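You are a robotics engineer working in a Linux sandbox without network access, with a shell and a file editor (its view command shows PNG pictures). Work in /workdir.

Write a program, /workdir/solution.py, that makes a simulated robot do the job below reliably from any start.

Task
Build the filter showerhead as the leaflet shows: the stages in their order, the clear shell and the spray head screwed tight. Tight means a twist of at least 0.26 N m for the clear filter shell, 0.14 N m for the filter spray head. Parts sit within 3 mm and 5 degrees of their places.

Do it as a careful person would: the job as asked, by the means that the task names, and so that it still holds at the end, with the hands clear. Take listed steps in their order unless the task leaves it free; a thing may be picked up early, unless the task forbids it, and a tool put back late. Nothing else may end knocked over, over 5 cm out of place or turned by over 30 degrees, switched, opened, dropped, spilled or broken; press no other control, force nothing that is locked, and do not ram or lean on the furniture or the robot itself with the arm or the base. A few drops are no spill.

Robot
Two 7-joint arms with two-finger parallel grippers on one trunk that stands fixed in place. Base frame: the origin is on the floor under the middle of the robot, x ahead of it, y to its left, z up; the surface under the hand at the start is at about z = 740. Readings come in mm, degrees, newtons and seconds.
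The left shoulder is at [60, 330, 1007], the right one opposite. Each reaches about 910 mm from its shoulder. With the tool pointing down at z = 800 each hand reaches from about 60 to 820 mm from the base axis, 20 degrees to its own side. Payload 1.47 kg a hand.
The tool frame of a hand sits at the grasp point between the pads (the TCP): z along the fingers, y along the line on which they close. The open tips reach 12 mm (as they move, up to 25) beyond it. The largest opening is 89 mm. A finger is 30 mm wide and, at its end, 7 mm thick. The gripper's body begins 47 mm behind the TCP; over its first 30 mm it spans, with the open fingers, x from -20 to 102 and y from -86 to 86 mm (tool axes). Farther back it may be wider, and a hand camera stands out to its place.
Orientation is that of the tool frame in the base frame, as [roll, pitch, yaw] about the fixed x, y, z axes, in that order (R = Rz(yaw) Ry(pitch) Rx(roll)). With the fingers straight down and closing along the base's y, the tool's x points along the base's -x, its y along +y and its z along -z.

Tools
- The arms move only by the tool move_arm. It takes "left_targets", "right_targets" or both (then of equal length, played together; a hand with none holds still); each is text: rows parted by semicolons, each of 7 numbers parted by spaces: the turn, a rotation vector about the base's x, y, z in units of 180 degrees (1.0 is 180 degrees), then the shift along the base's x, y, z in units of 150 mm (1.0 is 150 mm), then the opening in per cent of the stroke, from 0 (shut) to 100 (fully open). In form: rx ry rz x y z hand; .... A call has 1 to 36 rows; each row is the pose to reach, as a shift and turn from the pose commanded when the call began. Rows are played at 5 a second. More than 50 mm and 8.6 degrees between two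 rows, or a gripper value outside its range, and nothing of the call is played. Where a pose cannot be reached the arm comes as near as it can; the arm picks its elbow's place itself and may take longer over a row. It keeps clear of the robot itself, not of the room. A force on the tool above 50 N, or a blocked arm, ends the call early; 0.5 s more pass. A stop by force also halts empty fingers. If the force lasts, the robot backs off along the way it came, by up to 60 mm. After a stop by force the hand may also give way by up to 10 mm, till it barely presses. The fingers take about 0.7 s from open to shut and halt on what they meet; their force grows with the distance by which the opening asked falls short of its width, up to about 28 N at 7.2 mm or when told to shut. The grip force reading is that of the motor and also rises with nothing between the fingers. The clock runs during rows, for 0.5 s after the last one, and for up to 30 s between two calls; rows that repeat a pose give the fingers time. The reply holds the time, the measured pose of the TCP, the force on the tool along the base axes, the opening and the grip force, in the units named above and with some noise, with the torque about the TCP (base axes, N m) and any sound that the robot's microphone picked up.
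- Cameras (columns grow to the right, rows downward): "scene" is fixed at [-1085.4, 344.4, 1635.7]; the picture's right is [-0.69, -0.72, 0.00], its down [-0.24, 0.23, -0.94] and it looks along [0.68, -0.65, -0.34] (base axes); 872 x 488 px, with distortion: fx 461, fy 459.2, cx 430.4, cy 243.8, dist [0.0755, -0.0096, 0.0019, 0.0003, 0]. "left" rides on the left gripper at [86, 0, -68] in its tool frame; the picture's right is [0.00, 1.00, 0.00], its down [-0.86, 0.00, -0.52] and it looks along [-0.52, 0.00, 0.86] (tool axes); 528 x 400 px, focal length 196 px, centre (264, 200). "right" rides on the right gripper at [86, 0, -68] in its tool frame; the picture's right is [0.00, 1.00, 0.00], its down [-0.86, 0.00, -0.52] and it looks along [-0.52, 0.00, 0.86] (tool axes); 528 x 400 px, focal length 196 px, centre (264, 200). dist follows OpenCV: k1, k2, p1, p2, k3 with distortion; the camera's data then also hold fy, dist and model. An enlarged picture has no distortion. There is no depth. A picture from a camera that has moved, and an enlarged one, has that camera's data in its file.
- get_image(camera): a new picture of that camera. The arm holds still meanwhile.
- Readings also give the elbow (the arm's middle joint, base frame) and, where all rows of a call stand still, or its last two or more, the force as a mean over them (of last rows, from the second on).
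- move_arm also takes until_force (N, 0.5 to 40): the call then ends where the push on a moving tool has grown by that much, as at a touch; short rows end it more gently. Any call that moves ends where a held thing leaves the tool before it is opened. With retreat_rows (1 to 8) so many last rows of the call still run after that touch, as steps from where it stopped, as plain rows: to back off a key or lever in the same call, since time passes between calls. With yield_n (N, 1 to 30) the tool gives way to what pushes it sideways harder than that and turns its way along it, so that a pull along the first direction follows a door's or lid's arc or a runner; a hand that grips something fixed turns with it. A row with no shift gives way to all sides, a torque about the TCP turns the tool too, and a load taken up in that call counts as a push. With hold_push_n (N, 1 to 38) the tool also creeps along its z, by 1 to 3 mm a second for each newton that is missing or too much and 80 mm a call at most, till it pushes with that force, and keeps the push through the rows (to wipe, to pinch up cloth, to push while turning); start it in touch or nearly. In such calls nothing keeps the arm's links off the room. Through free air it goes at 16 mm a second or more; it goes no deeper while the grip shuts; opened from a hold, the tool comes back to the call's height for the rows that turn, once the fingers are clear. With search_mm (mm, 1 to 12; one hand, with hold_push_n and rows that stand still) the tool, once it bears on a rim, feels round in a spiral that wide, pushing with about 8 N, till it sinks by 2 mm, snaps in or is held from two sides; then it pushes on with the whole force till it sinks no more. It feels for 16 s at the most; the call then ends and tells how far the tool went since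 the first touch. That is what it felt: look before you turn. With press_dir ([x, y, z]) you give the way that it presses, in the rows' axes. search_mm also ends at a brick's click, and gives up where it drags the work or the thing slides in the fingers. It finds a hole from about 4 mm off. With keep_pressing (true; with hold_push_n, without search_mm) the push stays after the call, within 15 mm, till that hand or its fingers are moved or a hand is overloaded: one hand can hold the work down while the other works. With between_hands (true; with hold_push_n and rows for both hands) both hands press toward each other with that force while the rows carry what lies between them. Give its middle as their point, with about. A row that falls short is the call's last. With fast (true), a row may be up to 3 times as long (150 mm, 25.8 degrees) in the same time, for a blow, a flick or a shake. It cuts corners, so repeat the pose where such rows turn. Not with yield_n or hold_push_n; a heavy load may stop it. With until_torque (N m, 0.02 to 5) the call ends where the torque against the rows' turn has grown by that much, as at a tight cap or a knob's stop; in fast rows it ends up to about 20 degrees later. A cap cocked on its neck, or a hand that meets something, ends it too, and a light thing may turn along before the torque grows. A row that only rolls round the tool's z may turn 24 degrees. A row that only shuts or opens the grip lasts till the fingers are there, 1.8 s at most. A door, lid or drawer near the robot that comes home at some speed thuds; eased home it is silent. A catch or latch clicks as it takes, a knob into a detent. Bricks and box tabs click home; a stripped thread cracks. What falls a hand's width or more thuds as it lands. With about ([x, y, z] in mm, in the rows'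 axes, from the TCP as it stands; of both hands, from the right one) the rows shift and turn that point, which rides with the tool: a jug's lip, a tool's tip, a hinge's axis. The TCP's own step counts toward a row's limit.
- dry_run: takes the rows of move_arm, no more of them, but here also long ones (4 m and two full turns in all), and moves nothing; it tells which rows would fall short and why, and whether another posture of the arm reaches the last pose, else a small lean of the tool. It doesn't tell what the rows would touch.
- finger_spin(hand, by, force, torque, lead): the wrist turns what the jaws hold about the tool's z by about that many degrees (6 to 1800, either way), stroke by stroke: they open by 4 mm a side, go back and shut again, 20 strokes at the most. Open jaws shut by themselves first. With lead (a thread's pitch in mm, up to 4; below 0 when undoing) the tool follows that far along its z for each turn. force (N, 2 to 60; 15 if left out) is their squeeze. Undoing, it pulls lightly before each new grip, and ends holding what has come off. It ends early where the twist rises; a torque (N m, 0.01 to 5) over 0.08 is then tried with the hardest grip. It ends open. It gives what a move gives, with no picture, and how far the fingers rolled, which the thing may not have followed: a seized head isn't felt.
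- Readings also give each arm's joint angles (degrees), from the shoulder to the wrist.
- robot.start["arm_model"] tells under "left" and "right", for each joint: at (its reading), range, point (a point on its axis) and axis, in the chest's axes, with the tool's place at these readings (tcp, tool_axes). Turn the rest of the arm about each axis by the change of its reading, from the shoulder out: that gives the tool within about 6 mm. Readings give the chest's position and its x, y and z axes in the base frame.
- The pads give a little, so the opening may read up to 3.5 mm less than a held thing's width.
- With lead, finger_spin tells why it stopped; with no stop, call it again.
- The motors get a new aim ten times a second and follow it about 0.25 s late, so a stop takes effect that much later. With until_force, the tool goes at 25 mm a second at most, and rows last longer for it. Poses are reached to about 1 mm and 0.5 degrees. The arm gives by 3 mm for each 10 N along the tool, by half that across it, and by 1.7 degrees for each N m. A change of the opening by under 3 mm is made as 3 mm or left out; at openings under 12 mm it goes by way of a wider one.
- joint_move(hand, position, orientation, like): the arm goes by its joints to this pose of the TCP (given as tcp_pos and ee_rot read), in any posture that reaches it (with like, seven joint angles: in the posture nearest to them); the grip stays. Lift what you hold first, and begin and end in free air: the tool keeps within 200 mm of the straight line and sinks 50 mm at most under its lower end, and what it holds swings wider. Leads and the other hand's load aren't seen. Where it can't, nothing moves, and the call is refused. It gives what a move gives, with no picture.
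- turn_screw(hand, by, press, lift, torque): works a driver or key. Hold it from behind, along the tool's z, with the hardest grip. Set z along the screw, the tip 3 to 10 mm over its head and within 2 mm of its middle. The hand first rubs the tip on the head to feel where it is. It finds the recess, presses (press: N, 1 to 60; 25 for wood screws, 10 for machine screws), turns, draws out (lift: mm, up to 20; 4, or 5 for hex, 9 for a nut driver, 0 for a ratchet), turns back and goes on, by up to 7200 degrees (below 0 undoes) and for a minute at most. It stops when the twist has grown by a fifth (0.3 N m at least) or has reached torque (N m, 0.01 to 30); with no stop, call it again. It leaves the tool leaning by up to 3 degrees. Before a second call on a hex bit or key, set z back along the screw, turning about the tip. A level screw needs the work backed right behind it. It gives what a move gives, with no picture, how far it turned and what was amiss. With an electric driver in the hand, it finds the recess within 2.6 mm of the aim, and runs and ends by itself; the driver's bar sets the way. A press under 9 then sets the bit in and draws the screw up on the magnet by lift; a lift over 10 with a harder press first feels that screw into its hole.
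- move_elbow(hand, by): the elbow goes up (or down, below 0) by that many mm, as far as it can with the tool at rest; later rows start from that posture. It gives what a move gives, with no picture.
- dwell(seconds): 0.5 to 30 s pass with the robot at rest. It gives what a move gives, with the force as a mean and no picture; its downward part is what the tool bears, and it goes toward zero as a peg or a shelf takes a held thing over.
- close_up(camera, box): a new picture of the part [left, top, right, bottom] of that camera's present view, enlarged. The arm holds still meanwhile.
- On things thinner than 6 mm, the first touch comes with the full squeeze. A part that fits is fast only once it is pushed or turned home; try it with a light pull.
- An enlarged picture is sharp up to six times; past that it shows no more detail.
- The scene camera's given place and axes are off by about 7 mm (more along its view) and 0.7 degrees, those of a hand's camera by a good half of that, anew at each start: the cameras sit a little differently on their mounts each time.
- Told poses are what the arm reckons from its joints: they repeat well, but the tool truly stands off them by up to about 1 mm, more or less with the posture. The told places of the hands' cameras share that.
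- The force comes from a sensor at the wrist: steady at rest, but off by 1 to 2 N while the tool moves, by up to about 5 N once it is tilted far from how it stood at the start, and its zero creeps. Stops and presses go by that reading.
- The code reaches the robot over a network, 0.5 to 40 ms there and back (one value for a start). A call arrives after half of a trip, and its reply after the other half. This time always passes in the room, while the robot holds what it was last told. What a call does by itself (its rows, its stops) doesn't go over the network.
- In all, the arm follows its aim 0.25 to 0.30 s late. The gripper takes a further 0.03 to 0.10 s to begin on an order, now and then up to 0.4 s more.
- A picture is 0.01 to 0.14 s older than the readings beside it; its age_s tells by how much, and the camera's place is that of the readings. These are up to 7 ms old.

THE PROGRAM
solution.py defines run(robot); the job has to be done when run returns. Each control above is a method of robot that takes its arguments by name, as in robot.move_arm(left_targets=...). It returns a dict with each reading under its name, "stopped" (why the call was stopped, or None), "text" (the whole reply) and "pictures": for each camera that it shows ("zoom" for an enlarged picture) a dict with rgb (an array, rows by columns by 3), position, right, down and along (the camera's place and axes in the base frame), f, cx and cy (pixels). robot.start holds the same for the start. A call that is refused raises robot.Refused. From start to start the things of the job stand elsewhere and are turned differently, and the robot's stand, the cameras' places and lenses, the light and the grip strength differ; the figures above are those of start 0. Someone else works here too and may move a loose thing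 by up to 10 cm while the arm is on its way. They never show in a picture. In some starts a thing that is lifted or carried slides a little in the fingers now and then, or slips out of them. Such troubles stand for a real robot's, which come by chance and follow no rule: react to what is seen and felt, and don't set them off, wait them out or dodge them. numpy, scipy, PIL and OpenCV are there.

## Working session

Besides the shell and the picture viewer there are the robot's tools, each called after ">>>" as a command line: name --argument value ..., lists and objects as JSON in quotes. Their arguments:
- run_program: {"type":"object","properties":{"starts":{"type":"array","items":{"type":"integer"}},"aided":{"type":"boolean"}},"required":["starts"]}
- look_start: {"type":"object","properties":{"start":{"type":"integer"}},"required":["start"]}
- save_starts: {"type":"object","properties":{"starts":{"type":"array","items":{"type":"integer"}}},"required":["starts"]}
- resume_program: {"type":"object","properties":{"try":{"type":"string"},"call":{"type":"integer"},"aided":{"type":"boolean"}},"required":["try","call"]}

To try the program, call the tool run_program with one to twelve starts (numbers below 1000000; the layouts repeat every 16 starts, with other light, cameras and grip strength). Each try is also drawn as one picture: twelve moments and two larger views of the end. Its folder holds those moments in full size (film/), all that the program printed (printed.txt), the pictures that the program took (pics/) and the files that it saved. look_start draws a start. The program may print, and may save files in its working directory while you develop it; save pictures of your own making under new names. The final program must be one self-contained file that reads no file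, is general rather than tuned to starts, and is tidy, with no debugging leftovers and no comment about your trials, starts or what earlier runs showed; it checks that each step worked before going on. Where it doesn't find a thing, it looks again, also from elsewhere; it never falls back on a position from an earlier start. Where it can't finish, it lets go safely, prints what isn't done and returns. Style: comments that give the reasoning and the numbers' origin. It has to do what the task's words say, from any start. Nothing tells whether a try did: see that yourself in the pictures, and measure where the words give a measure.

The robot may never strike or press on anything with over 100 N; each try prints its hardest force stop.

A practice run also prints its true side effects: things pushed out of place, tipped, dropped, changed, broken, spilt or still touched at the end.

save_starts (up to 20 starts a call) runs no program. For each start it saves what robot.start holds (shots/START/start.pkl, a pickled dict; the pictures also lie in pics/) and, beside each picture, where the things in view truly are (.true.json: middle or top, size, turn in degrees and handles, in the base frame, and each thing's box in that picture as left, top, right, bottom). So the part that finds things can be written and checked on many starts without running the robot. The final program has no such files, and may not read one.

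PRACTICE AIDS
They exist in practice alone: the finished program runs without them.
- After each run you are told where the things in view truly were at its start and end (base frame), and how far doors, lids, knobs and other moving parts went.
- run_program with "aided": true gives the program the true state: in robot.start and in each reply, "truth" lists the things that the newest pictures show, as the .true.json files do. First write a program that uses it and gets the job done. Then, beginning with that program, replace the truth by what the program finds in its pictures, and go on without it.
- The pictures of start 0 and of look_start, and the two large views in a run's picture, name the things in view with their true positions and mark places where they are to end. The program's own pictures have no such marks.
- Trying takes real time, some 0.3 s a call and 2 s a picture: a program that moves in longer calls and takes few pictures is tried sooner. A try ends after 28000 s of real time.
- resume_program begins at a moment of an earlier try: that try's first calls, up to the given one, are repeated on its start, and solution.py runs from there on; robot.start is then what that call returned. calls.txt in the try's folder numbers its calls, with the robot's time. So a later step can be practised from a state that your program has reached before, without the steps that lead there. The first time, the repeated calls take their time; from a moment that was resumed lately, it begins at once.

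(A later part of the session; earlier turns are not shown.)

```bash
cd /workdir/dev/src; cat 60_job.py
```

```text
# ------------------------------------------------------------------- the job

TOUCH = 6  # N: well over the 2 N by which the force reading errs while the tool moves
SEATED = 2  # mm over its seat up to which a part counts as in its place; the task allows 3


class Job(Bench):
    """The steps of the assembly."""

    def __init__(self, robot):
        super().__init__(robot)
        self.flat = None  # where a flat of the held base's foot faces, in the tool frame
        self.source = None  # where the held part can be laid down, in the board's frame

    def build(self):
        self.prepare()
        self.survey(self.parts[len(self.table.built):])
        cramped = [part for part in self.table.loose if self.cramped(part)]
        for part in self.parts[len(self.table.built):]:
            # The work grows tall, so what lies too near to it is moved away while the hand can still get at it.
            cramped = [other for other in cramped if other in self.table.loose and not self.make_room(other)]
            self.install(part)
            self.table.built.append(part)
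            print(f"The {part.name} is in its place.")

    def cramped(self, part):
        """Whether a loose part will be hard to take once the parts before it are built."""
        cost = plan_transfer(self.table.supposing(self.parts[:self.parts.index(part)], {}), self.arms, part).cost
        log('LATER', part.name, round(cost, 0))  #DEV
        return cost >= (CRAMPED if part.tilts[0] else np.inf)  # a lying part needs room to spare, since it may roll

    def make_room(self, part):
        """Tells whether the part is out of the cramp."""
        try:
            self.survey([part])
            if part in self.table.loose and self.cramped(part):
                return self.move(part)
            return True
        except Failure as trouble:
            print(f"Trouble moving the {part.name}: {trouble}.")
            self.let_go()
            self.survey([part])
            return False

    def install(self, part):
        """Does whatever the part still needs, until a look shows it seated."""
        table, troubles = self.table, 0
        for arm in self.arms:
            arm.missed.clear()
        for _ in range(20):
            try:
                if self.holding():
                    self.insert(part)
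                    continue
                pose = None if part in table.loose else self.seen_on_stack(part)
                if pose is None:
                    self.fetch(part)
                elif self.seated(part, pose):
                    return
                elif part.thread:
                    height = pose.foot[2] - table.seat(part).foot[2]
                    self.take_from_above(part, height)
                    self.screw(part, height)
                else:
                    self.press(part, pose)
            except Failure as trouble:
                print(f"Trouble with the {part.name}: {trouble}.")
                troubles += 1
                if troubles == 9:
                    break
                if self.holding() and troubles % 2:
                    self.survey([])  # the board or a neighbour may have been moved
                else:
                    self.let_go()
        raise Failure(f"the {part.name} can't be put in its place")

    def seated(self, part, pose):
        """A part that has been felt home gets the benefit of the millimetre and degree by which a look may err."""
        felt = part in self.table.fast
        return (pose.foot[2] - self.table.seat(part).foot[2] < SEATED + felt and angle(pose.axis, UP) < 4 + felt
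                and (felt or not (part.thread or part.shape is SEAL)))

    def fetch(self, part):
        """Takes a loose part for putting it in; or else moves it to where it can be taken so."""
        self.survey([part])
        if part not in self.table.loose:
            raise Failure("it isn't in sight")
        plan = plan_transfer(self.table, self.arms, part)
        if plan.cost < np.inf:
            self.pick(part, plan)
        elif not self.move(part):
            raise Failure("there is no room to take it")

    def move(self, part):
        """Lays a loose part down in a better place or attitude. Tells whether there was one."""
        move = plan_move(self.table, self.arms, part, self.parts[:self.parts.index(part)])
        if move:
            log('MOVE', part.name, move[1])  #DEV
            self.pick(part, move[0])
            self.source = self.table.board.local(move[1])
            self.let_go()
        return bool(move)

    def pick(self, part, plan):
        arm, table = self.use(plan.arm), self.table
        log('PLAN', part.name, arm.side, round(plan.cost), 'hold', plan.hold, 'winding', round(arm.winding(plan.hand)), 'gap', plan.gap)  #DEV
        arm.gap = plan.gap
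        self.travel(arm, plan.hand.shifted(UP * HOVER))
        pose, view = self.inspect(part)
        hand = aligned(plan.hand, plan.hold, pose)
        if Relief(table, [part]).headroom(hand.world(arm.cloud()), 2) < -1 or arm.strain(hand) == np.inf:
            raise Failure("it doesn't lie as it seemed to")
        if part.shape is BASE:
            self.flat = find_flat(view, pose) @ hand.axes
        arm.settle(hand.shifted(UP * (HOVER - 10)))
        if arm.lower(hand.origin[2], TOUCH) > 2:
            raise Failure("the hand met something on its way down")
        view = arm.look_at(part.shape, pose)
        there = fit(part.shape, [view], pose, (2, 2, 0.3), 0.3)
        log('THERE', there.foot - pose.foot, there, versus(part, there))  #DEV
        if there.quality < 0.8 * SURE:
            raise Failure("it is no longer between the fingers")
        if part.shape is RESTRICTOR and wrong_way_round(view, there):
            table.loose[part] = there.reversed(part.shape.height)
            raise Failure("it lies the other way round")
        arm.grip(0)
        held = arm.hand.local(there)
        arm.part, arm.hold = part, held.shifted(LEFT * (plan.hold.foot - held.foot))  # the fingers centre it
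        self.source = table.board.local(table.loose.pop(part))
        if self.holding():
            arm.shift(UP * 20, step=5)
        if not self.holding():
            raise Failure("the fingers don't hold it")

    def holding(self):
        """The opening may read up to 3.5 mm less than a held thing's width."""
        part = self.arm.part
        return part and max(part.width - 4.2, part.width / 2) < self.arm.opening < part.width + 2

    def insert(self, part):
        """Carries the held part over the work and lowers it into its place, or onto the start of its thread."""
        arm, table = self.use(self.arm), self.table
        spins = SPINS
        if part.shape is BASE:
            spins = self.misturn(next(hands(arm.hold, table.seat(part)))) + np.arange(0, 360, 60)
        plan = plan_placing(arm, part, arm.hold, table.seat(part), Relief(table, table.built), part.fall, spins)
        if plan.cost == np.inf:
            raise Failure("there is no room to put it in")
        fall = plan.hand.world(arm.hold).foot[2] - table.seat(part).foot[2]
        rest, mouth = part.thread.length if part.thread else fall, table.top() - table.seat(part).foot[2]
        log('PLACING', part.name, round(plan.cost), 'winding', round(arm.winding(plan.hand)), 'fall', round(fall, 1))  #DEV
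        self.locate_stack(plan.hand.shifted(UP * (mouth + 20 - fall)))

        def hand_at(height):
            hand = aligned(plan.hand, arm.hold, table.seat(part).shifted(UP * height))
            return hand.turned(UP * self.misturn(hand), table.seat(part).foot) if part.shape is BASE else hand

        if part.shape is SEAL:  # it passes the tube with room to spare, but has to meet the boss exactly
            mouth = max(rest, BASE_BOSS.height - part.seat)
        self.travel(arm, hand_at(mouth + 20))
        flat = self.flat
        for attempt in range(12):
            view = self.check_hold()
            if part.shape is BASE:  # it may have spun in the grip, but between the fingers its holes show less well
                self.flat = find_flat(view, arm.hand.world(arm.hold)) @ arm.hand.axes if attempt % 3 else flat
            aside = level(137.5 * attempt) * 0.45 * np.sqrt(max(attempt - 1, 0))  # further tries spread evenly round the aim
            drift = table.drift(view, {part: arm.hand.world(arm.hold)}) if part.shape is SEAL else None
            if drift is not None:
                table.board = table.board.shifted(drift * [1, 1, 0])
            arm.settle(hand_at(mouth + 3).shifted(aside))
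            beyond = 0 if fall else 2  # where the hand has room, it feels for the seat
            short = arm.lower(hand_at(rest - beyond).origin[2], TOUCH, step=3) - beyond
            log('LOWERED', part.name, 'short', round(short, 1), versus(part, arm.hand.world(arm.hold)))  #DEV
            if short <= 2.5:
                break
            arm.shift(UP * (hand_at(mouth + 10).origin[2] - arm.hand.origin[2]), step=8)
        else:
            raise Failure("it doesn't go in")
        if part.thread and angle(arm.hold.axis, -UP) < 5:
            self.screw(part, part.thread.length)
        else:
            self.release()

    def misturn(self, hand):
        """By how much the hand has to turn for the flats of the base's foot to face the socket's."""
        return wrap(bearing(self.table.board.axes[:, 0]) + 30 - bearing(hand.axes @ self.flat), 60)

    def release(self):
        """Opens the fingers a little and lifts them off the part."""
        arm = self.arm
        top = arm.hand.world(arm.part.shape.cloud(arm.hold))[:, 2].max()
        arm.grip(arm.part.width + RELEASE)
        arm.part = None
        arm.shift(UP * (top + 5 - arm.hand.world(arm.cloud())[:, 2].min()), step=8)

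    def press(self, part, pose):
        """Walks a part down with the fingertips, from two sides in turn and in small steps, so that it can't cock."""
        table = self.table
        table.board = table.board.shifted((pose.foot - table.seat(part).foot) * [1, 1, 0])
        seat, (_, arm, _, sides, gap) = table.seat(part), plan_pressing(table, self.by_turn(), part, pose)
        log('PRESS', arm.side, [round(arm.winding(hand)) for hand in sides])  #DEV
        left, steps, firm = pose.foot[2] - seat.foot[2], [4.5, 4.5], 0
        relief, points = Relief(table, table.built), hand_cloud(round(gap + RELEASE)) + AHEAD * 2
        over = UP * (6 + max(12, left, *(-relief.headroom(sides[0].turned(UP * t, seat.foot).world(points), 8) for t in SPINS)))
        self.use(arm).gap = gap
        if part.shape is SEAL and left > 11.3:
            # It may lie off centre, one side on the boss's top (14 mm). The pads' edges push the other side
            # in: 4.4 mm behind their place for pressing they just meet a centred seal.
            back = sides[1].axes[:, 0]
            self.travel(arm, sides[1].shifted(over + back * 14))
            arm.settle(sides[1].shifted(over + back * 14))
            arm.lower(sides[1].origin[2] + 5, TOUCH, step=3)
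            arm.shift(back * (4.4 - 14), step=1.5, rest=1, until_force=TOUCH)
            arm.shift(back * 4)
            arm.shift(over - UP * 5, step=10)
            arm.settle(sides[1].shifted(over), 1)
        else:
            self.travel(arm, sides[0].shifted(over))
        for push, side in enumerate([0, 1] * 7):
            hand, other, step = sides[side], left, steps[side]
            arm.gap = gap + 0.4 * max(push - 1, 0) * (left > 9)  # if it doesn't budge, a pad may be standing on the boss
            by = arm.sign * (arm.winding(hand) - arm.winding(arm.hand))
            arm.follow([arm.hand.turned(UP * t, seat.foot) for t in np.linspace(0, by, int(abs(by) / 7) + 2)[1:]])
            arm.settle(hand.shifted(over))
            aim, force = other - step if other > 4 else -14, min(4 * step, 36)
            left = arm.lower(hand.origin[2] + max(aim, 10.5 - step), force, step=2) + max(aim, 10.5 - step)
            if left < 8.5:  # past the boss's edge (10 mm), the pads close in on it so that they can't slide off the seal
                arm.grip(gap - 3.2)
                left = arm.lower(hand.origin[2] + aim, force, step=2) + aim
            steps[side] += 1.5 * (left > max(other - 1.5, SEATED))  # it takes more force; the arm gives by 3 mm for 10 N
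            log('PUSHED', side, 'aim', round(aim, 1), 'left', round(left, 1), np.round(hand.local(arm.hand.origin), 1), arm.opening)  #DEV
            arm.grip(gap + RELEASE)
            arm.shift(hand.origin + over - arm.hand.origin, step=10)
            firm = firm + 1 if aim == -14 and left < SEATED else 0
            if firm == 2:
                table.fast.append(part)
                return
        raise Failure("it doesn't go home")

    def take_from_above(self, part, height):
        """Grips a part that stands on its thread, with the tool's z along its axis."""
        table, hold = self.table, part.holds[0]
        table.loose[part] = table.seat(part).shifted(UP * height)
        try:
            plan = cheapest(plan_grip(arm, part, hold, table.loose[part], Relief(table, [part] + table.built)) for arm in self.arms)
            if plan.cost == np.inf:
                raise Failure("there is no room to turn it")
            arm = self.use(plan.arm)
            arm.gap = plan.gap
            self.travel(arm, plan.hand.shifted(UP * HOVER))
            pose = fit(part.shape, [arm.look_at(part.shape, table.loose[part])], table.loose[part], (1, 1, 1), 0.3)
            log('ABOVE', pose.foot - table.loose[part].foot, pose, versus(part, pose))  #DEV
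        finally:
            del table.loose[part]
        hand = aligned(plan.hand, hold, Pose(pose.at(part.shape.height / 2) - UP * part.shape.height / 2))
        arm.settle(hand.shifted(UP * (HOVER - 10)))
        if arm.lower(hand.origin[2], TOUCH) > 2:
            raise Failure("the hand met something on its way down")
        arm.part, arm.hold = part, hold

    def screw(self, part, height):
        """Turns the part clockwise, stroke by stroke over the wrist's range, and tightens it."""
        arm, thread = self.arm, part.thread
        begin, end = (295, 45) if arm.side == "left" else (-5, 245)  # 55 degrees remain for tightening
        zero, met = arm.torque[2], False
        try:
            while not met:
                if height < -3 or arm.force[2] > 20:
                    raise Failure("its thread doesn't take")
                if arm.gap or arm.sign * (arm.winding(arm.hand) - end) < 8:
                    arm.grip(part.width + 12)
                    start = Frame(arm.hand.origin, tool(arm.sign * begin))
                    arm.roll(arm.sign * (arm.winding(arm.hand) - begin), 22)
                    arm.settle(start, 0.6)
                    zero = arm.torque[2]
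                    arm.grip(0)
                # A stop takes effect late, so the last millimetre of the thread is turned slowly.
                before, free = arm.winding(arm.hand), (height - 1) / thread.lead * 360
                by, step = (min(free, abs(before - end)), 12) if free > 10 else (min(140, abs(before - end)), 4)
                met = arm.roll(by, step, thread.lead, until_torque=thread.tight / 2 + 0.01 * step)
                height -= abs(arm.winding(arm.hand) - before) / 360 * thread.lead
            twists = []
            while max(twists, default=0) < 1.8 * thread.tight and len(twists) < 45:
                arm.play([(-UP, 0 * UP)] * 3)
                twists.append(arm.torque[2] - zero)
            log('SCREWED', part.name, 'left', round(height, 2), 'zero', zero, np.array(twists), versus(part, self.table.seat(part)))  #DEV
        finally:
            self.release()
        if max(twists) < thread.tight + 0.06:
            raise Failure("it doesn't get tight")
        print(f"The {part.name} is tightened with {max(twists):.2f} N m.")
        self.table.fast.append(part)

    def let_go(self):
        """Leaves the hand empty; what it still holds is laid down gently."""
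        arm, part = self.arm, self.arm.part
        if self.holding():
            pose = self.table.board.world(self.source)
            hand = plan_placing(arm, part, arm.hold, pose, Relief(self.table), part.drop + 4).hand
            if hand is None:
                raise Failure(f"there is no room to lay the {part.name} down")
            self.travel(arm, hand.shifted(UP * 25))
            arm.settle(hand.shifted(UP * 20))
            arm.lower(hand.origin[2], TOUCH, step=3)
            self.release()
            self.table.loose[part] = pose
        elif part:
            arm.grip(part.width + 2 * RELEASE)
            arm.part = None
            arm.shift(UP * HOVER, step=10)


def run(robot):
    job = Job(robot)
    try:
        job.build()
        print("The showerhead is built.")
    except Failure as trouble:
        undone = [part.name for part in job.parts if part not in job.table.built] or ["all parts"]
        print(f"Stopped: {trouble}. Not in place: {', '.join(undone)}.")
    try:
        job.let_go()
        for arm in job.arms if job.table else ():
            job.park(arm)
    except Failure as trouble:
        print(f"The hands may not be clear: {trouble}.")
```

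```bash
cd /workdir/dev/src; cat 55_bench.py 40_table.py
```

```text
# ------------------------------------------------------- moving and looking

HOVER = 70  # mm over a grip at which the fingertips clear every part
# Lookouts over each half of the board: the camera's shift ahead and outward, and the radius in view.
LOOKOUTS = ((0, 250, 250), (-100, 190, 300), (40, 340, 450), (-60, 280, 450))
# Winding, lean, distance and the target's place in the picture; the last ones stand in for those that fail.
CALIBRATION_VIEWS = ((90, -30, 400, 0, 0), (20, 0, 260, 0, 0), (90, 10, 270, 0, -35), (135, -20, 280, 35, 0),
                     (135, -20, 280, -35, 0), (180, -10, 400, 0, -20), (250, 0, 260, 0, 0), (170, -25, 260, 0, 0),
                     (210, 15, 270, 0, -30), (290, 10, 280, 0, -10), (140, -35, 330, 0, 0), (45, -15, 300, 0, 0),
                     (0, 10, 290, 0, -20), (110, -35, 270, 0, 10))


class Bench:
    """Both arms, and what they know of the table. One arm works at a time."""

    def __init__(self, robot):
        self.arms = Arm(robot, "left"), Arm(robot, "right")
        self.table, self.parts = None, []

    # -- moving

    def route(self, arm, goal):
        """Straight up, across and straight down to the goal, as low as leaves 15 mm to spare.
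        Empty where the arm can't reach that high."""
        relief, points, way = Relief(self.table), arm.cloud(), [arm.hand] + arm.way(arm.hand, goal)
        steps = [[start] + arm.way(start, end, 10) for start, end in zip(way, way[1:])]
        needed = [max(max(-relief.headroom(hand.world(points), 15), 15 - relief.headroom(hand.world(points), 2))
                      for hand in step) for step in steps]
        for first, last in sorted(itertools.product(range(0, 200, 10), repeat=2), key=sum):
            lifts = np.linspace(first, last, len(way))
            across = [hand.shifted(UP * lift) for hand, lift in zip(way, lifts)]
            if (np.minimum(lifts[1:], lifts[:-1]) >= needed).all() and arm.strain(*across[:0:-2]) < np.inf:
                # A repeated pose keeps the lagging arm from cutting the corner.
                return (arm.way(arm.hand, across[0], 15) + across[not first:]
                        + (across[-1:] * 2 + arm.way(across[-1], goal, 15) if last else []))
        return []

    def travel(self, arm, goal):
        if arm.joints[5] < 0 or not arm.follow(self.route(arm, goal)):
            # A flipped wrist or a drifted elbow is set right well away from the work, and the way begun from there.
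            rest = self.rest(arm)
            arm.shift(UP * np.clip(rest.origin[2] - arm.hand.origin[2], 0, 200))
            if not arm.follow(arm.way(arm.hand, rest)):
                arm.shift(rest.origin - arm.hand.origin)
            arm.swing_to(rest)
            if not arm.follow(self.route(arm, goal)):
                arm.missed.append(goal)
                raise Failure("the arm doesn't reach its aim")

    def rest(self, arm):
        return Frame([REST[0], arm.sign * REST[1], self.table.board.origin[2] + 320], tool(arm.sign * 60))

    def park(self, arm):
        rest = self.rest(arm)
        if norm(arm.hand.origin - rest.origin) > 20:
            self.travel(arm, rest)
            if abs(arm.posture(rest) - arm.joints).max() > 30:  # rows let the elbow drift
                arm.swing_to(rest)

    def by_turn(self):
        """The arm that is at work, then the other."""
        return sorted(self.arms, key=lambda arm: arm is not self.arm)

    def use(self, arm):
        self.arm = arm
        self.park(self.by_turn()[1])
        return arm

    def vantage(self, points, candidates):
        """Goes to the first of these hands that is free and whose camera has the points in sight.
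        Tells whether there was one."""
        arm, relief = self.arm, Relief(self.table)
        for hand in candidates:
            eye, q = hand.world(CAMERA.origin), CAMERA.local(hand.local(points))
            seen = (abs(q[:, :2]) < 0.9 * q[:, 2:]).all(1) & ~behind_hand(hand, arm.opening, eye, points)
            for part, pose in [*self.table.loose.items()] + ([(arm.part, hand.world(arm.hold))] if arm.part else []):
                seen &= ~part.shape.hides(pose, points, eye)
            if seen.mean() > 0.9 and relief.headroom(hand.world(arm.cloud()), 15) > 0 and arm.strain(hand) < np.inf:
                if self.route(arm, hand):
                    self.travel(arm, hand)
                    return True
        return False

    # -- getting to know the place

    def prepare(self):
        self.find_board()
        self.parts = kit(self.read_steps())
        sockets = [self.calibrate(self.use(arm)) for arm in self.arms]
        shared, board = np.mean(sockets, 0), self.table.board
        for arm, socket in zip(self.arms, sockets):
            arm.offset, arm.hand = socket - shared, arm.hand.shifted(shared - socket)
        self.table.board = board.shifted(shared - board.world(SOCKET))

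    def lookout(self, arm, middle, ahead, outward):
        """The camera looks straight down from 440 mm over the board, higher than the leaflet stands."""
        axes = tool(arm.sign * 90, -28)
        eye = np.minimum(middle, [520, np.inf, np.inf]) + [ahead, arm.sign * outward, 440]
        return Frame(eye - axes @ CAMERA.origin, axes)

    def find_board(self):
        """Anywhere on the table (z = 740) that both arms reach."""
        guess = Frame([480, 0, 740 - TABLE_TOP], np.eye(3))
        for ahead, outward, _ in LOOKOUTS:
            for arm in self.arms:
                arm.swing_to(self.lookout(arm, guess.origin, ahead, outward))
            views = [arm.look() for arm in self.arms]
            board = find_frame(views, BORDER, guess, 240, 15, (10,))
            if board:
                self.table = Table(board)
                return
        raise Failure("the work board isn't in sight")

    def read_steps(self):
        """Finds the leaflet behind the board and reads the order of the stages from it."""
        board = self.table.board
        middle = board.world(np.array([300, 0, 125]))
        for arm in sorted(self.arms, key=lambda arm: -arm.sign * middle[1]):
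            self.travel(self.use(arm), viewpoint(middle, tool(0, 25), 480, 0, -12))
            view = arm.look(middle, 240)
            self.table.leaflet = find_frame([view], SHEET, board.shifted([220, 0, TABLE_TOP]), 140, 25, (10, 3.3, 1.1))
            if self.table.leaflet:
                return read_leaflet(view, self.table.leaflet)
        raise Failure("the leaflet isn't in sight")

    def calibrate(self, arm):
        """Finds how the camera sits on its mount, from views of the socket (or of the base, should
        that stand in it already) from all sides. Returns where this arm reckons the socket to be."""
        guess, yaw = self.table.board.world(SOCKET), bearing(self.table.board.axes[:, 0])
        seen = []
        for winding, lean, *place in CALIBRATION_VIEWS:
            if len(seen) < 8 and self.vantage(guess[None], [viewpoint(guess, tool(arm.sign * winding, lean), *place)]):
                view = arm.look(guess + UP * 10, 55)
                socket = find_socket(view, guess, yaw, 20)
                if socket is None:
                    poses = [Pose(guess - UP * (SOCKET[2] + z)) for z in (-10, -5, 0, 5, 10)]
                    pose = fit(BASE, [view], search(BASE, view, poses, grid(20, 1))[0], (10, 10, 10), 0.5)
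                    log('   base in socket?', pose)  #DEV
                    if pose.quality > 0.6:
                        socket, self.table.built = pose.at(SOCKET[2]), self.parts[:1]
                if socket is not None:
                    seen.append((view, (socket - view.eye) @ view.axes))
        if len(seen) < 5:
            raise Failure("the board's socket isn't in sight")

        def errors(unknowns):
            rows = [unknowns[:3] / 5, unknowns[3:6] / 0.5]  # the mount's stated errors, in mm and degrees
            for view, point in seen:
                view.remount(unknowns[:6])
                error = (unknowns[6:] - view.eye) @ view.axes - point
                # A view tells the direction to 0.25 mm, the distance about seven times worse.
                rows.append((error - 0.85 * unit(point) * (error @ unit(point))) / 0.25)
            return np.concatenate(rows)

        solution = least_squares(errors, np.r_[np.zeros(6), guess], loss="soft_l1").x
        log('CAL', arm.side, len(seen), solution, norm(errors(solution)[6:].reshape(-1, 3)) / 4)  #DEV
        arm.mount_error = solution[:6]
        return solution[6:]

    # -- finding things

    def survey(self, wanted):
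        """Looks where the board and the loose parts are by now, from more lookouts while a wanted part is missing."""
        table, tried = self.table, collections.defaultdict(list)
        for ahead, outward, radius in LOOKOUTS:
            for arm in self.by_turn():
                self.travel(arm, self.lookout(arm, table.board.origin, ahead, outward))
            views = {arm: arm.look(table.board.world(LEFT * arm.sign * 170), radius) for arm in self.arms}
            table.board = (find_frame(views.values(), BORDER, table.board, 12, 2, (3, 1))
                           or find_frame(views.values(), BORDER, table.board, 120, 20, (10, 3, 1)) or table.board)
            for arm, view in views.items():
                arm.brown = view.brown = table.brown(view)
            table.loose = {part: pose for part, pose in table.loose.items()
                           if any(table.still_there(part, view) for view in views.values())}
            # The pale parts are told apart best in this order: the most marked pattern first, cotton last.
            parts = sorted(self.parts, key=lambda part: [HEAD, SCREEN, SHELL, BASE, part.shape].index(part.shape))
            patches = collections.defaultdict(list)
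            for toppled, part in itertools.product((False, True), parts):
                known = table.loose[part].quality if part in table.loose else 0
                if part not in (*table.built, self.arm.part) and known < SURE + 0.1:
                    # A single picture is trusted less where a toppled part is concerned, which can lie in many ways.
                    tilts, needed = (part.tilts[1:], SURE + 0.2) if toppled else (part.tilts[:1], SURE - 0.05)
                    patches[part] += self.identify(part, views, tilts, max(known, needed))
            for part in wanted:
                points = [rough.at(part.shape.height / 2) for rough in sorted(patches[part], key=lambda rough: -rough.quality)]
                points = [point for point in points if all(norm(point - other) > 30 for other in tried[part])]
                if points and part not in table.loose:
                    tried[part].append(points[0])
                    self.look_round(part, points[0])
            if all(part in table.loose for part in wanted):
                return

    def identify(self, part, views, tilts, best_fit):
        """Takes a close look at the patches that might be the part, and notes the best if it beats best_fit.
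        Returns their rough poses."""
        table, best_patch = self.table, 0
        patches = [(rough, arm) for arm, view in views.items() for tilt in tilts for rough in table.spot(part, view, tilt)]
        for rough, arm in sorted(patches, key=lambda patch: -patch[0].quality)[:6]:
            if rough.quality < best_patch - 0.15:
                break
            view = arm.look(rough.at(part.shape.height / 2), 70)
            pose = table.examine(part, view, rough)
            pose.quality -= 0.1 * sum(norm(other.foot - pose.foot) < 8 for other in table.refuted[part])
            log('   candidate', part.name, rough, '->', pose, versus(part, pose))  #DEV
            if pose.quality > best_fit and part.looks_right(view, pose):
                table.loose[part], best_patch, best_fit = pose, rough.quality, pose.quality
        return [rough for rough, _ in patches]

    def look_round(self, part, point):
        """Seeks a part that may lean on something near the point, in pictures from three sides."""
        table, views = self.table, []
        arm = self.use(self.arms[int(point[1] < 0)])
        hands = [viewpoint(point, tool(arm.sign * winding, lean), distance)
                 for distance in (320, 400) for lean in (0, -20) for winding in range(0, 300, 20)]
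        while len(views) < 3 and self.vantage(point[None], hands):
            views.append(arm.look(point, 45 + max(part.shape.radius, part.shape.height / 2)).among(table.things(part)))
            hands = [hand for hand in hands if angle(hand.world(CAMERA.origin) - point, views[-1].eye - point) > 36]
        pose = find_freely(part.shape, views, point, 30) if len(views) > 1 else Pose(point)
        log('ROUND', part.name, pose, versus(part, pose))  #DEV
        if pose.quality > SURE and any(part.looks_right(view, pose) for view in views):
            table.loose[part] = pose

    def inspect(self, part):
        """The exact pose of a loose part that the hand is over."""
        arm, table = self.arm, self.table
        view = arm.look_at(part.shape, table.loose[part])
        pose = table.examine(part, view, table.loose[part])
        log('INSPECT', part.name, table.loose[part], '->', pose, versus(part, pose))  #DEV
        if pose.quality < SURE:
            table.refuted[part].append(table.loose.pop(part))
            raise Failure("it isn't where it was")
        table.loose[part] = pose
        return pose, view

    def locate_stack(self, over):
        """Looks exactly where the next part has to go: from as near to this hand as the view is free,
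        because the arm's small errors change with its posture."""
        arm, table = self.arm, self.table
        socket, seat = table.board.world(SOCKET), table.seat(self.parts[0])
        radius, heights = (25, np.linspace(30, table.top() - seat.foot[2], 5)) if table.built else (18, SOCKET[2:])
        points = np.concatenate([seat.at(height) + level(np.arange(0, 360, 30)) * radius for height in heights])
        middle = points.mean(0)
        for winding in (0, 60, -60):
            near = [] if winding else [over.shifted(by) for by in sorted(grid(160, 20), key=norm)]
            upright = [viewpoint(middle, tool(arm.sign * (arm.winding(over) + winding + by), lean), 280, right, down)
                       for by in (0, 40, -40) for lean in (-25, 0) for right, down in ((0, -25), (0, -34), (35, 0), (-35, 0))]
            if not self.vantage(points, near + upright):
                continue
            view = arm.look(middle, 12 + norm(points - middle).max())
            if table.built:
                drift = table.drift(view, {arm.part: arm.hand.world(arm.hold)})
            else:
                found = find_socket(view, socket, bearing(table.board.axes[:, 0]), 6)
                drift = None if found is None else found - socket
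                log('LOCATE socket', socket, found)  #DEV
            if drift is not None:
                table.board = table.board.shifted(drift * [1, 1, 0])
< truncated lines 259-264 >
...hape = self.arm, self.arm.part.shape
        expected, (x, y, z) = arm.hand.world(arm.hold), arm.hand.axes.T
        view = arm.look_at(shape, expected, 18)
        pivot = expected.at(np.clip((arm.hand.origin - expected.foot) @ expected.axis, 0, shape.height))
        slid = search(shape, view, [expected.turned(y * by, pivot) for by in range(-21, 22, 3)], grid(10, 1, x, z))
        fits = [fit(shape, [view], expected, (1, 1, 1), 1.5)] + [fit(shape, [view], pose, (3, 3, 3), 3) for pose in slid[:4]]
        # One view hardly tells a tilt from a shift along the line of sight, so the smaller change is preferred.
        pose = max(fits, key=lambda pose: pose.quality + 0.08 * (pose is fits[0]) - 0.01 * angle(pose.axis, expected.axis))
        log('HOLD', arm.part.name, expected, '->', pose, versus(arm.part, pose), '|', *fits)  #DEV
        if pose.quality < 0.8 * SURE:
            raise Failure(f"the {arm.part.name} doesn't sit in the fingers as it should")
        arm.hold = arm.hand.local(pose)
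        return view

    def seen_on_stack(self, part):
        """How the part sits on what is built, seen from low down where heights show well; None if it isn't there."""
        arm, table, seat = self.arm, self.table, self.table.seat(part)
        highest = table.top() - seat.foot[2] + 2
        middle, rim = seat.at(part.shape.height / 2), level(np.arange(0, 360, 20)) * part.shape.radius
        first, views = arm.winding(arm.hand), []
        for winding in first + np.array([0, 180, 90, 270]):
            if self.vantage(middle + rim, (viewpoint(middle, tool(arm.sign * (winding + by), lean), 240)
                                           for lean in (15, 0) for by in (0, -25, 25))):
                views.append(arm.look(middle + UP * highest / 3, part.shape.radius + 14 + (highest + part.shape.height) / 3))
                pose = table.on_stack(part, views)
                if pose or len(views) == 3:
                    return pose
        return None

# ----------------------------------------------------------------- the table

# The board's frame lies in the middle of its top. Its blocks, as middle, half sizes and top:
# the board itself, the socket's block, the seal's two rails and three pegs.
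BLOCKS = np.array([(0, 0, 160, 265, 0), (25, 0, 36, 36, 16), (-85, 109, 31, 2.5, 7), (-85, 141, 31, 2.5, 7),
                   (-85, 215, 10, 10, 8), (-85, -215, 10, 10, 8), (100, 125, 10, 10, 8)])
TABLE_TOP = -8.0
STRAY = 250  # mm beyond the board up to which parts are sought; the arms reach no farther
SOCKET = np.array([25, 0, 16.0])  # the middle of its rim
BORDER = *rectangle(0, AHEAD, LEFT, 156.2, 261.2), 1, 0.7  # the inner edge of the board's white border

# The leaflet is an A3 sheet that leans back by 28 degrees; its frame lies in the middle of its lower edge.
SHEET_UP = turn(LEFT * 28) @ UP
SHEET = *rectangle(SHEET_UP * 148.5, LEFT, SHEET_UP, -210, -148.5), 2, 0.4  # negative sizes: the light side is inside
STAGE_PANELS = ((-82, 228), (-162, 228), (158, 144), (79, 144))  # the new part in steps 4 to 7: leftward, upward



class Table:
    """What is known of the things on the table."""

    def __init__(self, board):
        self.board = board
        self.leaflet = None
        self.loose = {}  # part: pose
        self.built = []  # the parts that are in their places
        self.fast = []  # the parts that have been pressed or screwed home
        self.refuted = collections.defaultdict(list)  # part: poses that a closer look has belied

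    def supposing(self, built, moved):
        """The table as it would be with these parts built, and with others moved (to None: taken away)."""
        other = copy.copy(self)
        other.built = built
        other.loose = {part: pose for part, pose in {**self.loose, **moved}.items() if pose and part not in built}
        return other

    def seat(self, part):
        return Pose(self.board.world(SOCKET * [1, 1, 0] + UP * part.seat))

    def top(self):
        """The height of the highest point of what is built, or of the empty socket's rim."""
        return self.board.origin[2] + max([SOCKET[2]] + [part.seat + part.shape.height for part in self.built])

    def things(self, *without):
        placed = {**self.loose, **{part: self.seat(part) for part in self.built}}
        return [(part, pose) for part, pose in placed.items() if part not in without]

    def ground(self, points):
        """The height of the table, or of the board and its blocks, under each point."""
        over = (abs(self.board.local(points)[..., None, :2] - BLOCKS[:, :2]) <= BLOCKS[:, 2:4]).all(-1)
        return self.board.origin[2] + np.where(over, BLOCKS[:, 4], TABLE_TOP).max(-1)

    def set_down(self, shape, pose):
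        """The pose, raised or lowered till the part just touches the ground."""
        points = shape.cloud(pose)
        return pose.shifted(UP * (self.ground(points) - points[:, 2]).max())

    def free_spots(self, part):
        """On each half of the board, the spot farthest from the other things, the blocks and the work."""
        spots = grid(195, 5, AHEAD * 0.45)
        blocks = norm(np.maximum(abs(spots[:, None, :2] - BLOCKS[1:, :2]) - BLOCKS[1:, 2:4], 0)).min(1)
        others = [norm((self.board.world(spots) - pose.at(other.shape.height / 2))[:, :2]) for other, pose in self.things(part)]
        room = np.min([2.2 * blocks, 0.6 * norm(spots - SOCKET), *others], 0)  # the higher a thing, the more room it asks
        return [self.board.world(spots[(room * (side * spots[:, 1] > 0)).argmax()]) for side in (1, -1)]

    def resting(self, shape, pose):
        """How a part may rest about here: level on any ground within 6 mm, or, where it
        overhangs a step, tipped any way that brings its middle lower than it was on the step."""
        middle = shape.height / 2
        heights = {round(self.set_down(shape, pose.shifted(by)).foot[2], 1) for by in grid(6, 6)}
        tipped = [self.set_down(shape, pose.turned(level(way) * tilt, pose.at(middle)).shifted(level(way - 90) * 4))
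                  for way in range(0, 360, 30) for tilt in (8, 16, 24)]
        return ([pose.shifted(UP * (height - pose.foot[2])) for height in heights],
                [p for p in tipped if p.at(middle)[2] < max(heights) + pose.axis[2] * middle - 0.5])

    def examine(self, part, view, rough):
        """The exact pose of a loose part, from a close picture and a rough pose."""
        shape, view, middle = part.shape, view.among(self.things(part)), part.shape.height / 2
        step = np.degrees(3 / max(middle, shape.radius))  # this turn moves its ends by 3 mm
        lying = abs(rough.axis[2]) < 0.7
        if lying:
            ends = [rough] if shape.reversible else [rough, rough.reversed(shape.height)]
            starts = [pose for end in ends for pose in search(
                shape, view, [end.turned(UP * step * k, end.at(middle)) for k in range(-4, 5)], grid(16, 2), 1.5)[:1]]
        else:
            starts = [rough.turned(swing(rough.axis, UP * np.sign(rough.axis[2])), rough.at(middle))]
        flat, tipped = ([rough], []) if angle(rough.axis, UP) < 4 else ([], [rough])  # a shadow may mislead the search
        for start in starts:
            levels, tips = self.resting(shape, start)
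            flat += search(shape, view, levels, grid(9, 1.1))[:2]
            tipped += search(shape, view, tips, grid(9, 1.1))[:2]
        flat = [fit(shape, [view], pose, (3, 3, 0.5), 0.7 * step if lying else 0.1) for pose in flat]
        tipped = [fit(shape, [view], pose, (3, 3, 1), 3) for pose in tipped]
        # A free tilt always fits a little better, so it has to fit clearly better.
        return max(flat + tipped, key=lambda pose: pose.quality + 0.06 * (pose in flat))

    def drift(self, view, before):
        """How far from its noted place a close picture shows what is built; None if it doesn't show.
        before: more parts that may be in front of it, with their poses."""
        stack, seat, view = Stack(self.built), self.seat(self.built[0]), view.among({**self.loose, **before}.items())
        pose = fit(stack, [view], search(stack, view, [seat], grid(6, 0.75))[0], (2, 2, 0.4), 0.3)
        middle = self.built[-1].seat / 2 + 44  # about the middle of its widest parts, where the fit is best
        log('LOCATE', pose.at(middle) - seat.at(middle), pose, versus(self.built[0], pose))  #DEV
        return pose.at(middle) - seat.at(middle) if pose.quality > 0.8 * SURE else None

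    def on_stack(self, part, views):
        """The pose in which the last picture shows the part on what is built; None if it doesn't."""
        seat, shape = self.seat(part), part.shape
        if shape is SEAL:  # the flange under it has nearly the same outline, and the seal may sit steeply cocked
            sights = [(view, self.drift(view, {part: seat})) for view in views]
            pose = trace_seal(part, [(view, drift) for view, drift in sights if drift is not None], seat)
            log('STACK', part.name, pose.foot - seat.foot, pose, versus(part, pose))  #DEV
            return pose if pose.quality > SURE else None
        view = views[-1].among(self.things())
        poses = [seat.shifted(UP * z) for z in np.arange(0, self.top() - seat.foot[2] + 2)]
        pose = clearest(fit(shape, [view], pose, (0.3, 0.3, 3), 1.5) for pose in search(shape, view, poses, grid(1, 1))[:3])
        inside = view.silhouette(part.coloured, pose) > 0
        coloured = shape is SHELL or view.likeness(part)[inside].sum() > 0.4 * inside.sum()  # the stages show through the shell
        log('STACK', part.name, pose.foot - seat.foot, pose, versus(part, pose), coloured)  #DEV
        return pose if coloured and pose.quality > SURE and pose.foot[2] > seat.foot[2] - 2.5 else None

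    def brown(self, view):
        """The board's tint in a picture of the table."""
        points = self.board.world(grid(250, 12, AHEAD * 0.6))
        return np.median(tint(view.colours(points))[view.shows(points)], 0)

    def appearance(self, part, axis, view):
        """The shape by which the part shows in a picture of the table, and up to 1 in the pixels that may belong to it."""
        like = view.likeness(part)
        if not part.mirrors(axis):
            return part.coloured, like
        # Chrome has no colour of its own, but unlike shadows and edges its gleams vary in every direction.
        size = 3 + int(4 / self.grain(view))
        gleams = cv2.cornerMinEigenVal(np.float32(view.hues()[1]), size)
        gleams = np.float32(gleams > max(0.025 ** 2, 6 * np.percentile(gleams, 40)))  # well over the sensor's grain
        return part.shape, np.maximum(like, 0.7 * cv2.erode(cv2.dilate(gleams, disc(size)), disc(1.5 * size)))

    def grain(self, view):
        return view.grain(view.on_level(view.middle, self.board.origin[2]))

    def still_there(self, part, view):
        """Whether a picture of the table shows the part where it was last seen."""
        pose, grain = self.loose[part], self.grain(view)
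        shape, like = self.appearance(part, pose.axis, view)
        merit, by = match(like, view.silhouette(shape, pose), 2 + 5 / grain, 8)
        if merit: log('   still', part.name, round(merit, 2), round(norm(by) * grain, 1))  #DEV
        return merit > 0.3 and norm(by) * grain < 4

    def spot(self, part, view, tilt):
        """Rough poses, with the axis at this tilt, in which the part would account for a patch in a picture of the table."""
        axes, middle, grain = attitudes(tilt, 10), part.shape.height / 2, self.grain(view)
        shape, like = self.appearance(part, axes[0], view)
        # Where other things are known to show, a colour says little either way.
        if self.leaflet:
            cv2.fillConvexPoly(like, cv2.convexHull(view.project(self.leaflet.world(SHEET[0])).astype(np.int32)), 0.4)
        for other, pose in self.things(part):
            like[view.silhouette(other.shape, pose) > 0] *= 0.3
        size = part.shape.radius / grain
        patches = cv2.GaussianBlur(like, (0, 0), 0.75 * size) - cv2.GaussianBlur(like, (0, 0), 1.5 * size)
        # The table's wood is brown like the board, unlike the floor and the robot beyond its edge.
        on_table = cv2.GaussianBlur(np.float32(view.hues()[0] == "brown"), (0, 0), 35 / grain) > 0.25
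        rows, columns = np.nonzero((patches == cv2.dilate(patches, disc(size))) & (patches > 0.015) & on_table)
        seeds = [seed for seed in np.c_[columns, rows][np.argsort(-patches[rows, columns])]
                 if (abs(self.board.local(view.on_level(seed, self.board.origin[2]))[:2]) < BLOCKS[0, 2:4] + STRAY).all()]
        found = []
        for seed in seeds[:8]:
            matches = []
            for axis in axes:
                pose = self.set_down(part.shape, Pose(view.on_level(seed, self.board.origin[2]) - axis * middle, axis))
                patch = shape.cloud(pose).mean(0)
                pose = pose.shifted(view.on_level(seed, patch[2]) - patch)
                merit, by = match(like, view.silhouette(shape, pose), 2 + 5 / grain, int(size) + 2)
                place = view.on_level(view.project(pose.at(middle)) + by, pose.at(middle)[2])
                matches.append(Pose(place - axis * middle, axis, merit))
            found.append(clearest(matches))
        return [pose for pose in found if pose.quality > 0.3 and view.shows(shape.cloud(pose)).mean() > 0.8]


def read_leaflet(view, leaflet):
    """The stages' names in the order of the leaflet's steps 4 to 7. Each of these panels
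    shows the new stage in full colour, with bare paper on both sides of it."""
    printed = {"cotton": (0, 0, -0.3), "copper": (0.4, -0.57, -0.8), "carbon": (0, 0, -1.3), "mineral": (-0.5, 0.35, -0.7)}
    seen = []
    for u, v in STAGE_PANELS:
        patch = LEFT * u + SHEET_UP * v + grid(6, 0.5, LEFT * 2, SHEET_UP)
        stage, paper = (np.median(tint(view.colours(leaflet.world(points))), 0)
                        for points in (patch, np.r_[patch + LEFT * 32, patch - LEFT * 32]))
        seen.append(stage - paper)
    log('   panels', *seen)  #DEV
    return min(itertools.permutations(printed),
               key=lambda names: sum(norm(colour - printed[name]) for colour, name in zip(seen, names)))


def match(like, silhouette, band, reach):
    """How much more like there is inside the silhouette than in a band round it, at the best
    shift within reach, and that shift. All in pixels."""
    if not silhouette.any():
        return 0.0, np.zeros(2)
    around = cv2.dilate(silhouette, disc(band)) - cv2.dilate(silhouette, disc(1))
    x, y, width, height = cv2.boundingRect(around | silhouette)
    weights = (silhouette / silhouette.sum() - around / around.sum())[y:y + height, x:x + width]
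    window = np.pad(like, reach, "edge")[y:y + height + 2 * reach, x:x + width + 2 * reach]
    _, merit, _, place = cv2.minMaxLoc(cv2.matchTemplate(window, weights.astype(np.float32), cv2.TM_CCORR))
    return merit, np.array(place) - reach
```

```bash
cd /workdir/dev/src; cat 35_parts.py 50_plan.py
```

```text
# ----------------------------------------------------------------- the parts

def hold(lean, point, height):
    """A way to hold a part, as its pose in the tool frame: it is upright while the hand leans so,
    and its axis passes through the point at this height over its foot."""
    axis = UP @ tool(0, lean)
    return Pose(np.array(point) - axis * height, axis)


def by_tips(width, lowest, leans):
    """Holds in which the pads reach down to this height over the part's foot. The more the
    hand leans, the nearer to the pads' low corner the part sits, so that they still overlap it."""
    return [hold(lean, (x, 0, tip(width)), lowest + (16 - abs(x)) * np.sin(np.radians(abs(lean))))
            for lean, x in zip(leans, np.clip(np.array(leans) / 2.2, -15, 15))]


def by_wall(depth, lean):
    """Holds of the soft seal, which would fold in a grip across it. The pads' corners pinch its wall
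    (26.8 mm from its axis) and reach depth below its middle; a whole edge would pull it straight."""
    t = np.radians(-lean)
    return [hold(lean, (depth / np.sin(t) / 2 - 16, side, tip(4) - depth / np.cos(t) / 2), 2) for side in (26.8, -26.8)]


class Part:
    """A part of the kit.
    width: what the opening reads while it is held.
    seat: the height of its foot over the base's foot, once it is in its place.
    fall: how far above its seat it may be let go, where the hand can't reach deeper and the tube guides it.
    hue, brightness: its colour (see HUES), and the range of tint()'s third number less the board's.
    speckle: the range of its pattern's strength (see looks_right).
    coloured: the piece of it that has this colour.
    tilts: the angles from upright at which its axis can rest, from the one it is laid out with to the most awkward.
    waist: the height at which it is held for moving it from one of these to another.
    drop: how far above the ground it may then be let go."""
    fall, hue, brightness, speckle, tilts, thread, waist, drop = 0, "grey", (-0.3, 9), (0, 9), (0,), None, None, 0

    def __init__(self, name, shape, width, holds, **traits):
        self.name, self.shape, self.coloured, self.width, self.holds = name, shape, shape, width, holds
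        vars(self).update(traits)

    def moving_holds(self):
        """Its usual holds, and holds from every direction: by the pads' middle, or near a corner where the ground is close."""
        places = ((0, min(10, self.shape.radius / 2)), (-11, 4), (11, 4)) if self.waist else ()
        points = [(x, 0, tip(self.width) - depth) for x, depth in places]
        return self.holds + [hold(lean, point, self.waist) for point in points for lean in range(-165, 180, 15)]

    def mirrors(self, axis):
        """Whether it lies so that mostly its chrome shows."""
        return self.coloured is not self.shape and axis[2] < 0.9

    def looks_right(self, view, pose):
        """Whether a close picture shows its colour at this pose, and its pattern: only the dark
        holes tell a steel screen from the cotton stage. For chrome, the outline has to do."""
        millimetre = 1 / view.grain(pose.foot)
        inside = cv2.erode(view.silhouette(self.coloured, pose), disc(millimetre)) > 0
        if self.mirrors(pose.axis) or not inside.any():
            return self.mirrors(pose.axis)
        brightness = tint(view.rgb)[..., 2]
        dark, light = np.percentile((brightness - cv2.GaussianBlur(brightness, (0, 0), millimetre))[inside], [20, 80])
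        log('     like', view.likeness(self)[inside].mean().round(2), 'speckle', (light - dark).round(3))  #DEV
        return view.likeness(self)[inside].mean() > 0.5 and self.speckle[0] <= light - dark < self.speckle[1]


# lead: mm a turn. length: mm from the first touch to the seat. tight: the twist that the task asks for.
Thread = collections.namedtuple("Thread", "lead length tight")
LEANS = (0, -15, 15, -30, 30)
STAGES = {"cotton": dict(speckle=(0, 0.18)), "copper": dict(hue="orange", brightness=(-9, 9)),
          "carbon": dict(brightness=(-9, 0.15)), "mineral": dict(hue="blue", brightness=(-9, 9))}


def kit(stages):
    """The parts in the leaflet's order, given that of the four stages."""
    def screen(name, seat):
        holds = by_tips(44.7, -2.5, LEANS) + by_tips(44.7, 0, LEANS)  # the latter are for a screen that is off its peg
        return Part(name, SCREEN, 44.7, holds, seat=seat, fall=14, speckle=(0.18, 9))

    seal_holds = by_wall(5.5, -48) + by_wall(5.5, -35) + by_wall(2.2, -48)  # the last are for a seal that is off its rails
    shell_holds = [hold(lean, 0 * UP, 80) for lean in LEANS] + [
        hold(lean, 0 * UP, 60 if lean < 0 else 76) for lean in (-80, -70, 80, -60, 70, 60)]
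    restrictor_holds = by_tips(13.4, 10, LEANS + (-45, 45)) + [  # the latter are for a restrictor that lies on its side
        hold(lean, (16 * np.sign(lean), 0, tip(13.4) - 4), 10) for lean in (-85, -90, 85, 90)]
    return [
        Part("base", BASE, 12, [hold(lean, 0 * UP, 90) for lean in LEANS], seat=0, speckle=(0, 0.08), coloured=BASE_BOSS,
             tilts=(0, 52, 104.5), waist=75),
        Part("seal", SEAL, 4, seal_holds, seat=30, fall=20, hue="red", brightness=(-9, 9)),
        screen("lower screen", 44),
        *(Part(name + " stage", STAGE, 44.9, by_tips(44.9, 3, LEANS), seat=48 + 14 * k, fall=14, tilts=(0, 90), waist=7,
               **STAGES[name]) for k, name in enumerate(stages)),
        screen("upper screen", 104),
        Part("shell", SHELL, 54, shell_holds, seat=34, speckle=(0, 0.08), tilts=(91, 0), waist=55,
             thread=Thread(3.0, 9, 0.26)),
        Part("restrictor", RESTRICTOR, 13.4, restrictor_holds, seat=138, hue="green", brightness=(-9, 9),
             tilts=(0, 90, 180), waist=5, drop=6),
        Part("spray head", HEAD, 57.6, [hold(lean, UP * 6, 58) for lean in LEANS], seat=136, speckle=(0.07, 0.3),
             coloured=HEAD_FACE, tilts=(0, 75, 180), waist=57, thread=Thread(1.8, 7, 0.14))]


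# ------------------------------------------------------------------ planning

class Relief:
    """The height of whatever stands on the table, in cells of a millimetre. Hands come straight
    down onto their work, so a pose is free if the hand lies above the relief."""
    SIZE = 1200
    MARGINS = {2: 80, 4: 45, 8: 15, 15: 0}  # mm kept from other things: the cost of keeping no more

    def __init__(self, table, close=()):
        """close: the parts that the hand works on. It may come as near to them as to the board."""
        self.corner = table.board.origin[:2] - self.SIZE / 2
        near = np.full((self.SIZE, self.SIZE), table.board.origin[2] + TABLE_TOP, np.float32)
        for x, y, half_x, half_y, top in BLOCKS:
            corners = table.board.world([x, y, top] + np.sign(level(np.arange(45, 360, 90))) * [half_x, half_y, 0])
            cv2.fillConvexPoly(near, np.column_stack(self.cells(corners)[::-1]), corners[0, 2])
        near, others = near - 1.5, np.zeros_like(near)  # fingertips may brush the ground
        clouds = [(near if part in close else others, part.shape.cloud(pose, 1.5) + UP) for part, pose in table.things()]
        if table.leaflet:
            clouds.append((others, table.leaflet.world(SHEET_UP * 148.5 + grid(215, 2, LEFT, SHEET_UP * 0.72) - AHEAD * 15)))
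        for heights, points in clouds:
            np.maximum.at(heights, self.cells(points), points[:, 2])
        near, self.layers = cv2.dilate(near, disc(1)), {}
        for margin in self.MARGINS:
            more = margin - max(self.layers, default=0)
            others = cv2.dilate(others, disc(more)) + more
            self.layers[margin] = np.maximum(near, others)

    def cells(self, points):
        return tuple(np.clip(points[:, :2] - self.corner + 0.5, 0, self.SIZE - 1).astype(np.int32).T)

    def headroom(self, points, margin):
        """How far the points may sink and still keep this margin."""
        return (points[:, 2] - self.layers[margin][self.cells(points)]).min()

    def crowding(self, points):
        """A cost for how near the points are to other things; infinite where they touch."""
        kept = itertools.takewhile(lambda margin: self.headroom(points, margin) > -0.01, self.MARGINS)
        return min((self.MARGINS[margin] for margin in kept), default=np.inf)


Plan = collections.namedtuple("Plan", "cost arm hold hand gap", defaults=[np.inf] + [None] * 4)
SPINS = np.arange(0, 360, 15)
RELEASE = 8  # mm by which the fingers open to let go
CRAMPED = 150  # from this cost on, a plan has only a few millimetres or degrees to spare


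def cheapest(plans, surcharge=lambda plan: 0):
    """The surcharge is slow to reckon, so it is added only to the plans that can still win."""
    best = Plan()
    for plan in sorted(plans, key=lambda plan: plan.cost):
        if plan.cost < best.cost:
            best = min(best, plan._replace(cost=plan.cost + surcharge(plan)), key=lambda plan: plan.cost)
    return best


def hands(hold, pose, spins=SPINS):
    """The hands in which a part that is held so has this pose, one for each spin about its axis."""
    for spin in spins:
        axes = basis(pose.axis) @ turn(UP * spin) @ basis(hold.axis, LEFT).T
        if axes[2, 2] < 0.05:  # never from below
            yield Frame(pose.foot - axes @ hold.foot, axes)


def aligned(hand, hold, pose):
    """The hand, turned as little as can be and shifted so that the part that it holds has this pose."""
    axes = turn(swing(hand.axes @ hold.axis, pose.axis)) @ hand.axes
    return Frame(pose.foot - axes @ hold.foot, axes)


def awkwardness(arm, hand):
    """A cost for working there: least with the fingers down, on the arm's own side."""
    return 0.8 * slant(hand) + 0.03 * abs(arm.winding(hand) - 90) + 0.03 * (400 - arm.sign * hand.origin[1])


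def strained(plans, lift):
    """The cheapest plan, counting the arm's strain at its hand and lift mm higher."""
    return cheapest(plans, lambda plan: 2 * plan.arm.strain(plan.hand, plan.hand.shifted(UP * lift)))


def plan_placing(arm, part, hold, target, relief, fall, spins=SPINS):
    """The best hand for letting go of the part at the target, or up to fall mm above it where there is no room."""
    cloud, plans = np.r_[hand_cloud(round(part.width)), hand_cloud(round(part.width + RELEASE))], []
    for hand in hands(hold, target, spins):
        points = hand.world(cloud)
        above = max(0, -relief.headroom(points, 2))
        if above <= fall:
            cost = above + relief.crowding(points + UP * above) + awkwardness(arm, hand)
            plans.append(Plan(cost, arm, hold, hand.shifted(UP * above)))
    return strained(plans, 35 - min(relief.headroom(target.foot[None], 2), 0))  # the part comes down over the tube


def plan_grip(arm, part, hold, pose, relief):
    """The best hand and opening for taking the part in this hold."""
    shut, plans = hand_cloud(round(part.width + 5)), []  # the fingers reach deeper as they close
    for hand in hands(hold, pose):
        cost, gap = min((relief.crowding(hand.world(np.r_[hand_cloud(round(gap)), shut])) + extra, gap)
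                        for gap, extra in ((part.width + 18, 0), (part.width + 9, 20)))
        plans.append(Plan(cost + awkwardness(arm, hand), arm, hold, hand, gap))
    return strained(plans, HOVER)


def plan_grips(table, arms, part, holds, step):
    """The best grip of each arm on a loose part in each hold; a hold costs step more than the one before it."""
    relief = Relief(table, [part])
    grips = [(plan_grip(arm, part, hold, table.loose[part], relief), rank) for rank, hold in enumerate(holds) for arm in arms]
    return [grip._replace(cost=grip.cost + step * rank) for grip, rank in grips]


def plan_transfer(table, arms, part):
    """The best grip on a loose part among those in which it can also be put in its place."""
    relief = Relief(table.supposing(table.built, {part: None}), table.built)
    return cheapest(plan_grips(table, arms, part, part.holds, 2),
                    lambda grip: plan_placing(grip.arm, part, grip.hold, table.seat(part), relief, part.fall).cost)


def plan_pressing(table, arms, part, pose):
    """A plan with two hands whose fingertips bear on the seated part. On a ring the palm has to pass the tube,
    28 mm off the axis, so each hand bears on one half of it only, with the pads' corners."""
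    aside, gap = (28, 2 * np.sqrt((part.shape.radius - 3) ** 2 - (28 - 16) ** 2)) if part.shape.profile[0, 0] else (0, 3)
    relief, points = Relief(table, table.built), hand_cloud(round(gap + RELEASE)) + AHEAD * 2  # it may brush the tube
    around, plans = list(hands(hold(0, (-aside, 0, tip(gap)), part.shape.height), table.seat(part))), []
    for arm, change in zip(arms, (0, 30)):  # the arm that has just looked knows the place best
        costs = [strained([Plan(relief.crowding(hand.world(points)) + awkwardness(arm, hand) + change, arm, hand=hand)], HOVER).cost
                 for hand in around]
        # Best are the highest side first, then the opposite one, 12 spins on.
        plans += [Plan(costs[i] + costs[i - apart] + 20 * abs(apart - 12) + 150 * pose.axis @ around[i].axes[:, 0],
                       arm, None, [around[i], around[i - apart]], gap) for i in range(len(around)) for apart in range(9, 16)]
    if not cheapest(plans).arm:
        raise Failure("there is no room to press it home")
    return cheapest(plans)


def plan_move(table, arms, part, before):
    """For a part that can't go straight onto the parts before it: a grip, and a pose in which to lay it down so
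    that it can, or at least rests in a less awkward attitude. None if there is no such move."""
    grips = plan_grips(table, arms, part, part.moving_holds(), 0.4)
    relief = Relief(table.supposing(table.built, {part: None}))
    present = np.argmin(abs(np.array(part.tilts) - angle(table.loose[part].axis, UP)))
    for tilt in part.tilts[:present + 1]:
        moves = []
        for spot, axis in itertools.product(table.free_spots(part), attitudes(tilt, 45)):
            target = table.set_down(part.shape, Pose(spot - axis * part.shape.height / 2, axis))
            moves.append((cheapest(grips, lambda grip: plan_placing(grip.arm, part, grip.hold, target, relief, part.drop).cost), target))
        # Along the base's y, a lying part can be taken again from either end.
        for grip, target in sorted(moves, key=lambda move: move[0].cost + 40 * abs(move[1].axis[0])):
            if grip.cost < np.inf and (tilt != part.tilts[present]
                                       or plan_transfer(table.supposing(before, {part: target}), arms, part).cost < CRAMPED):
                return grip, target
    return None
```

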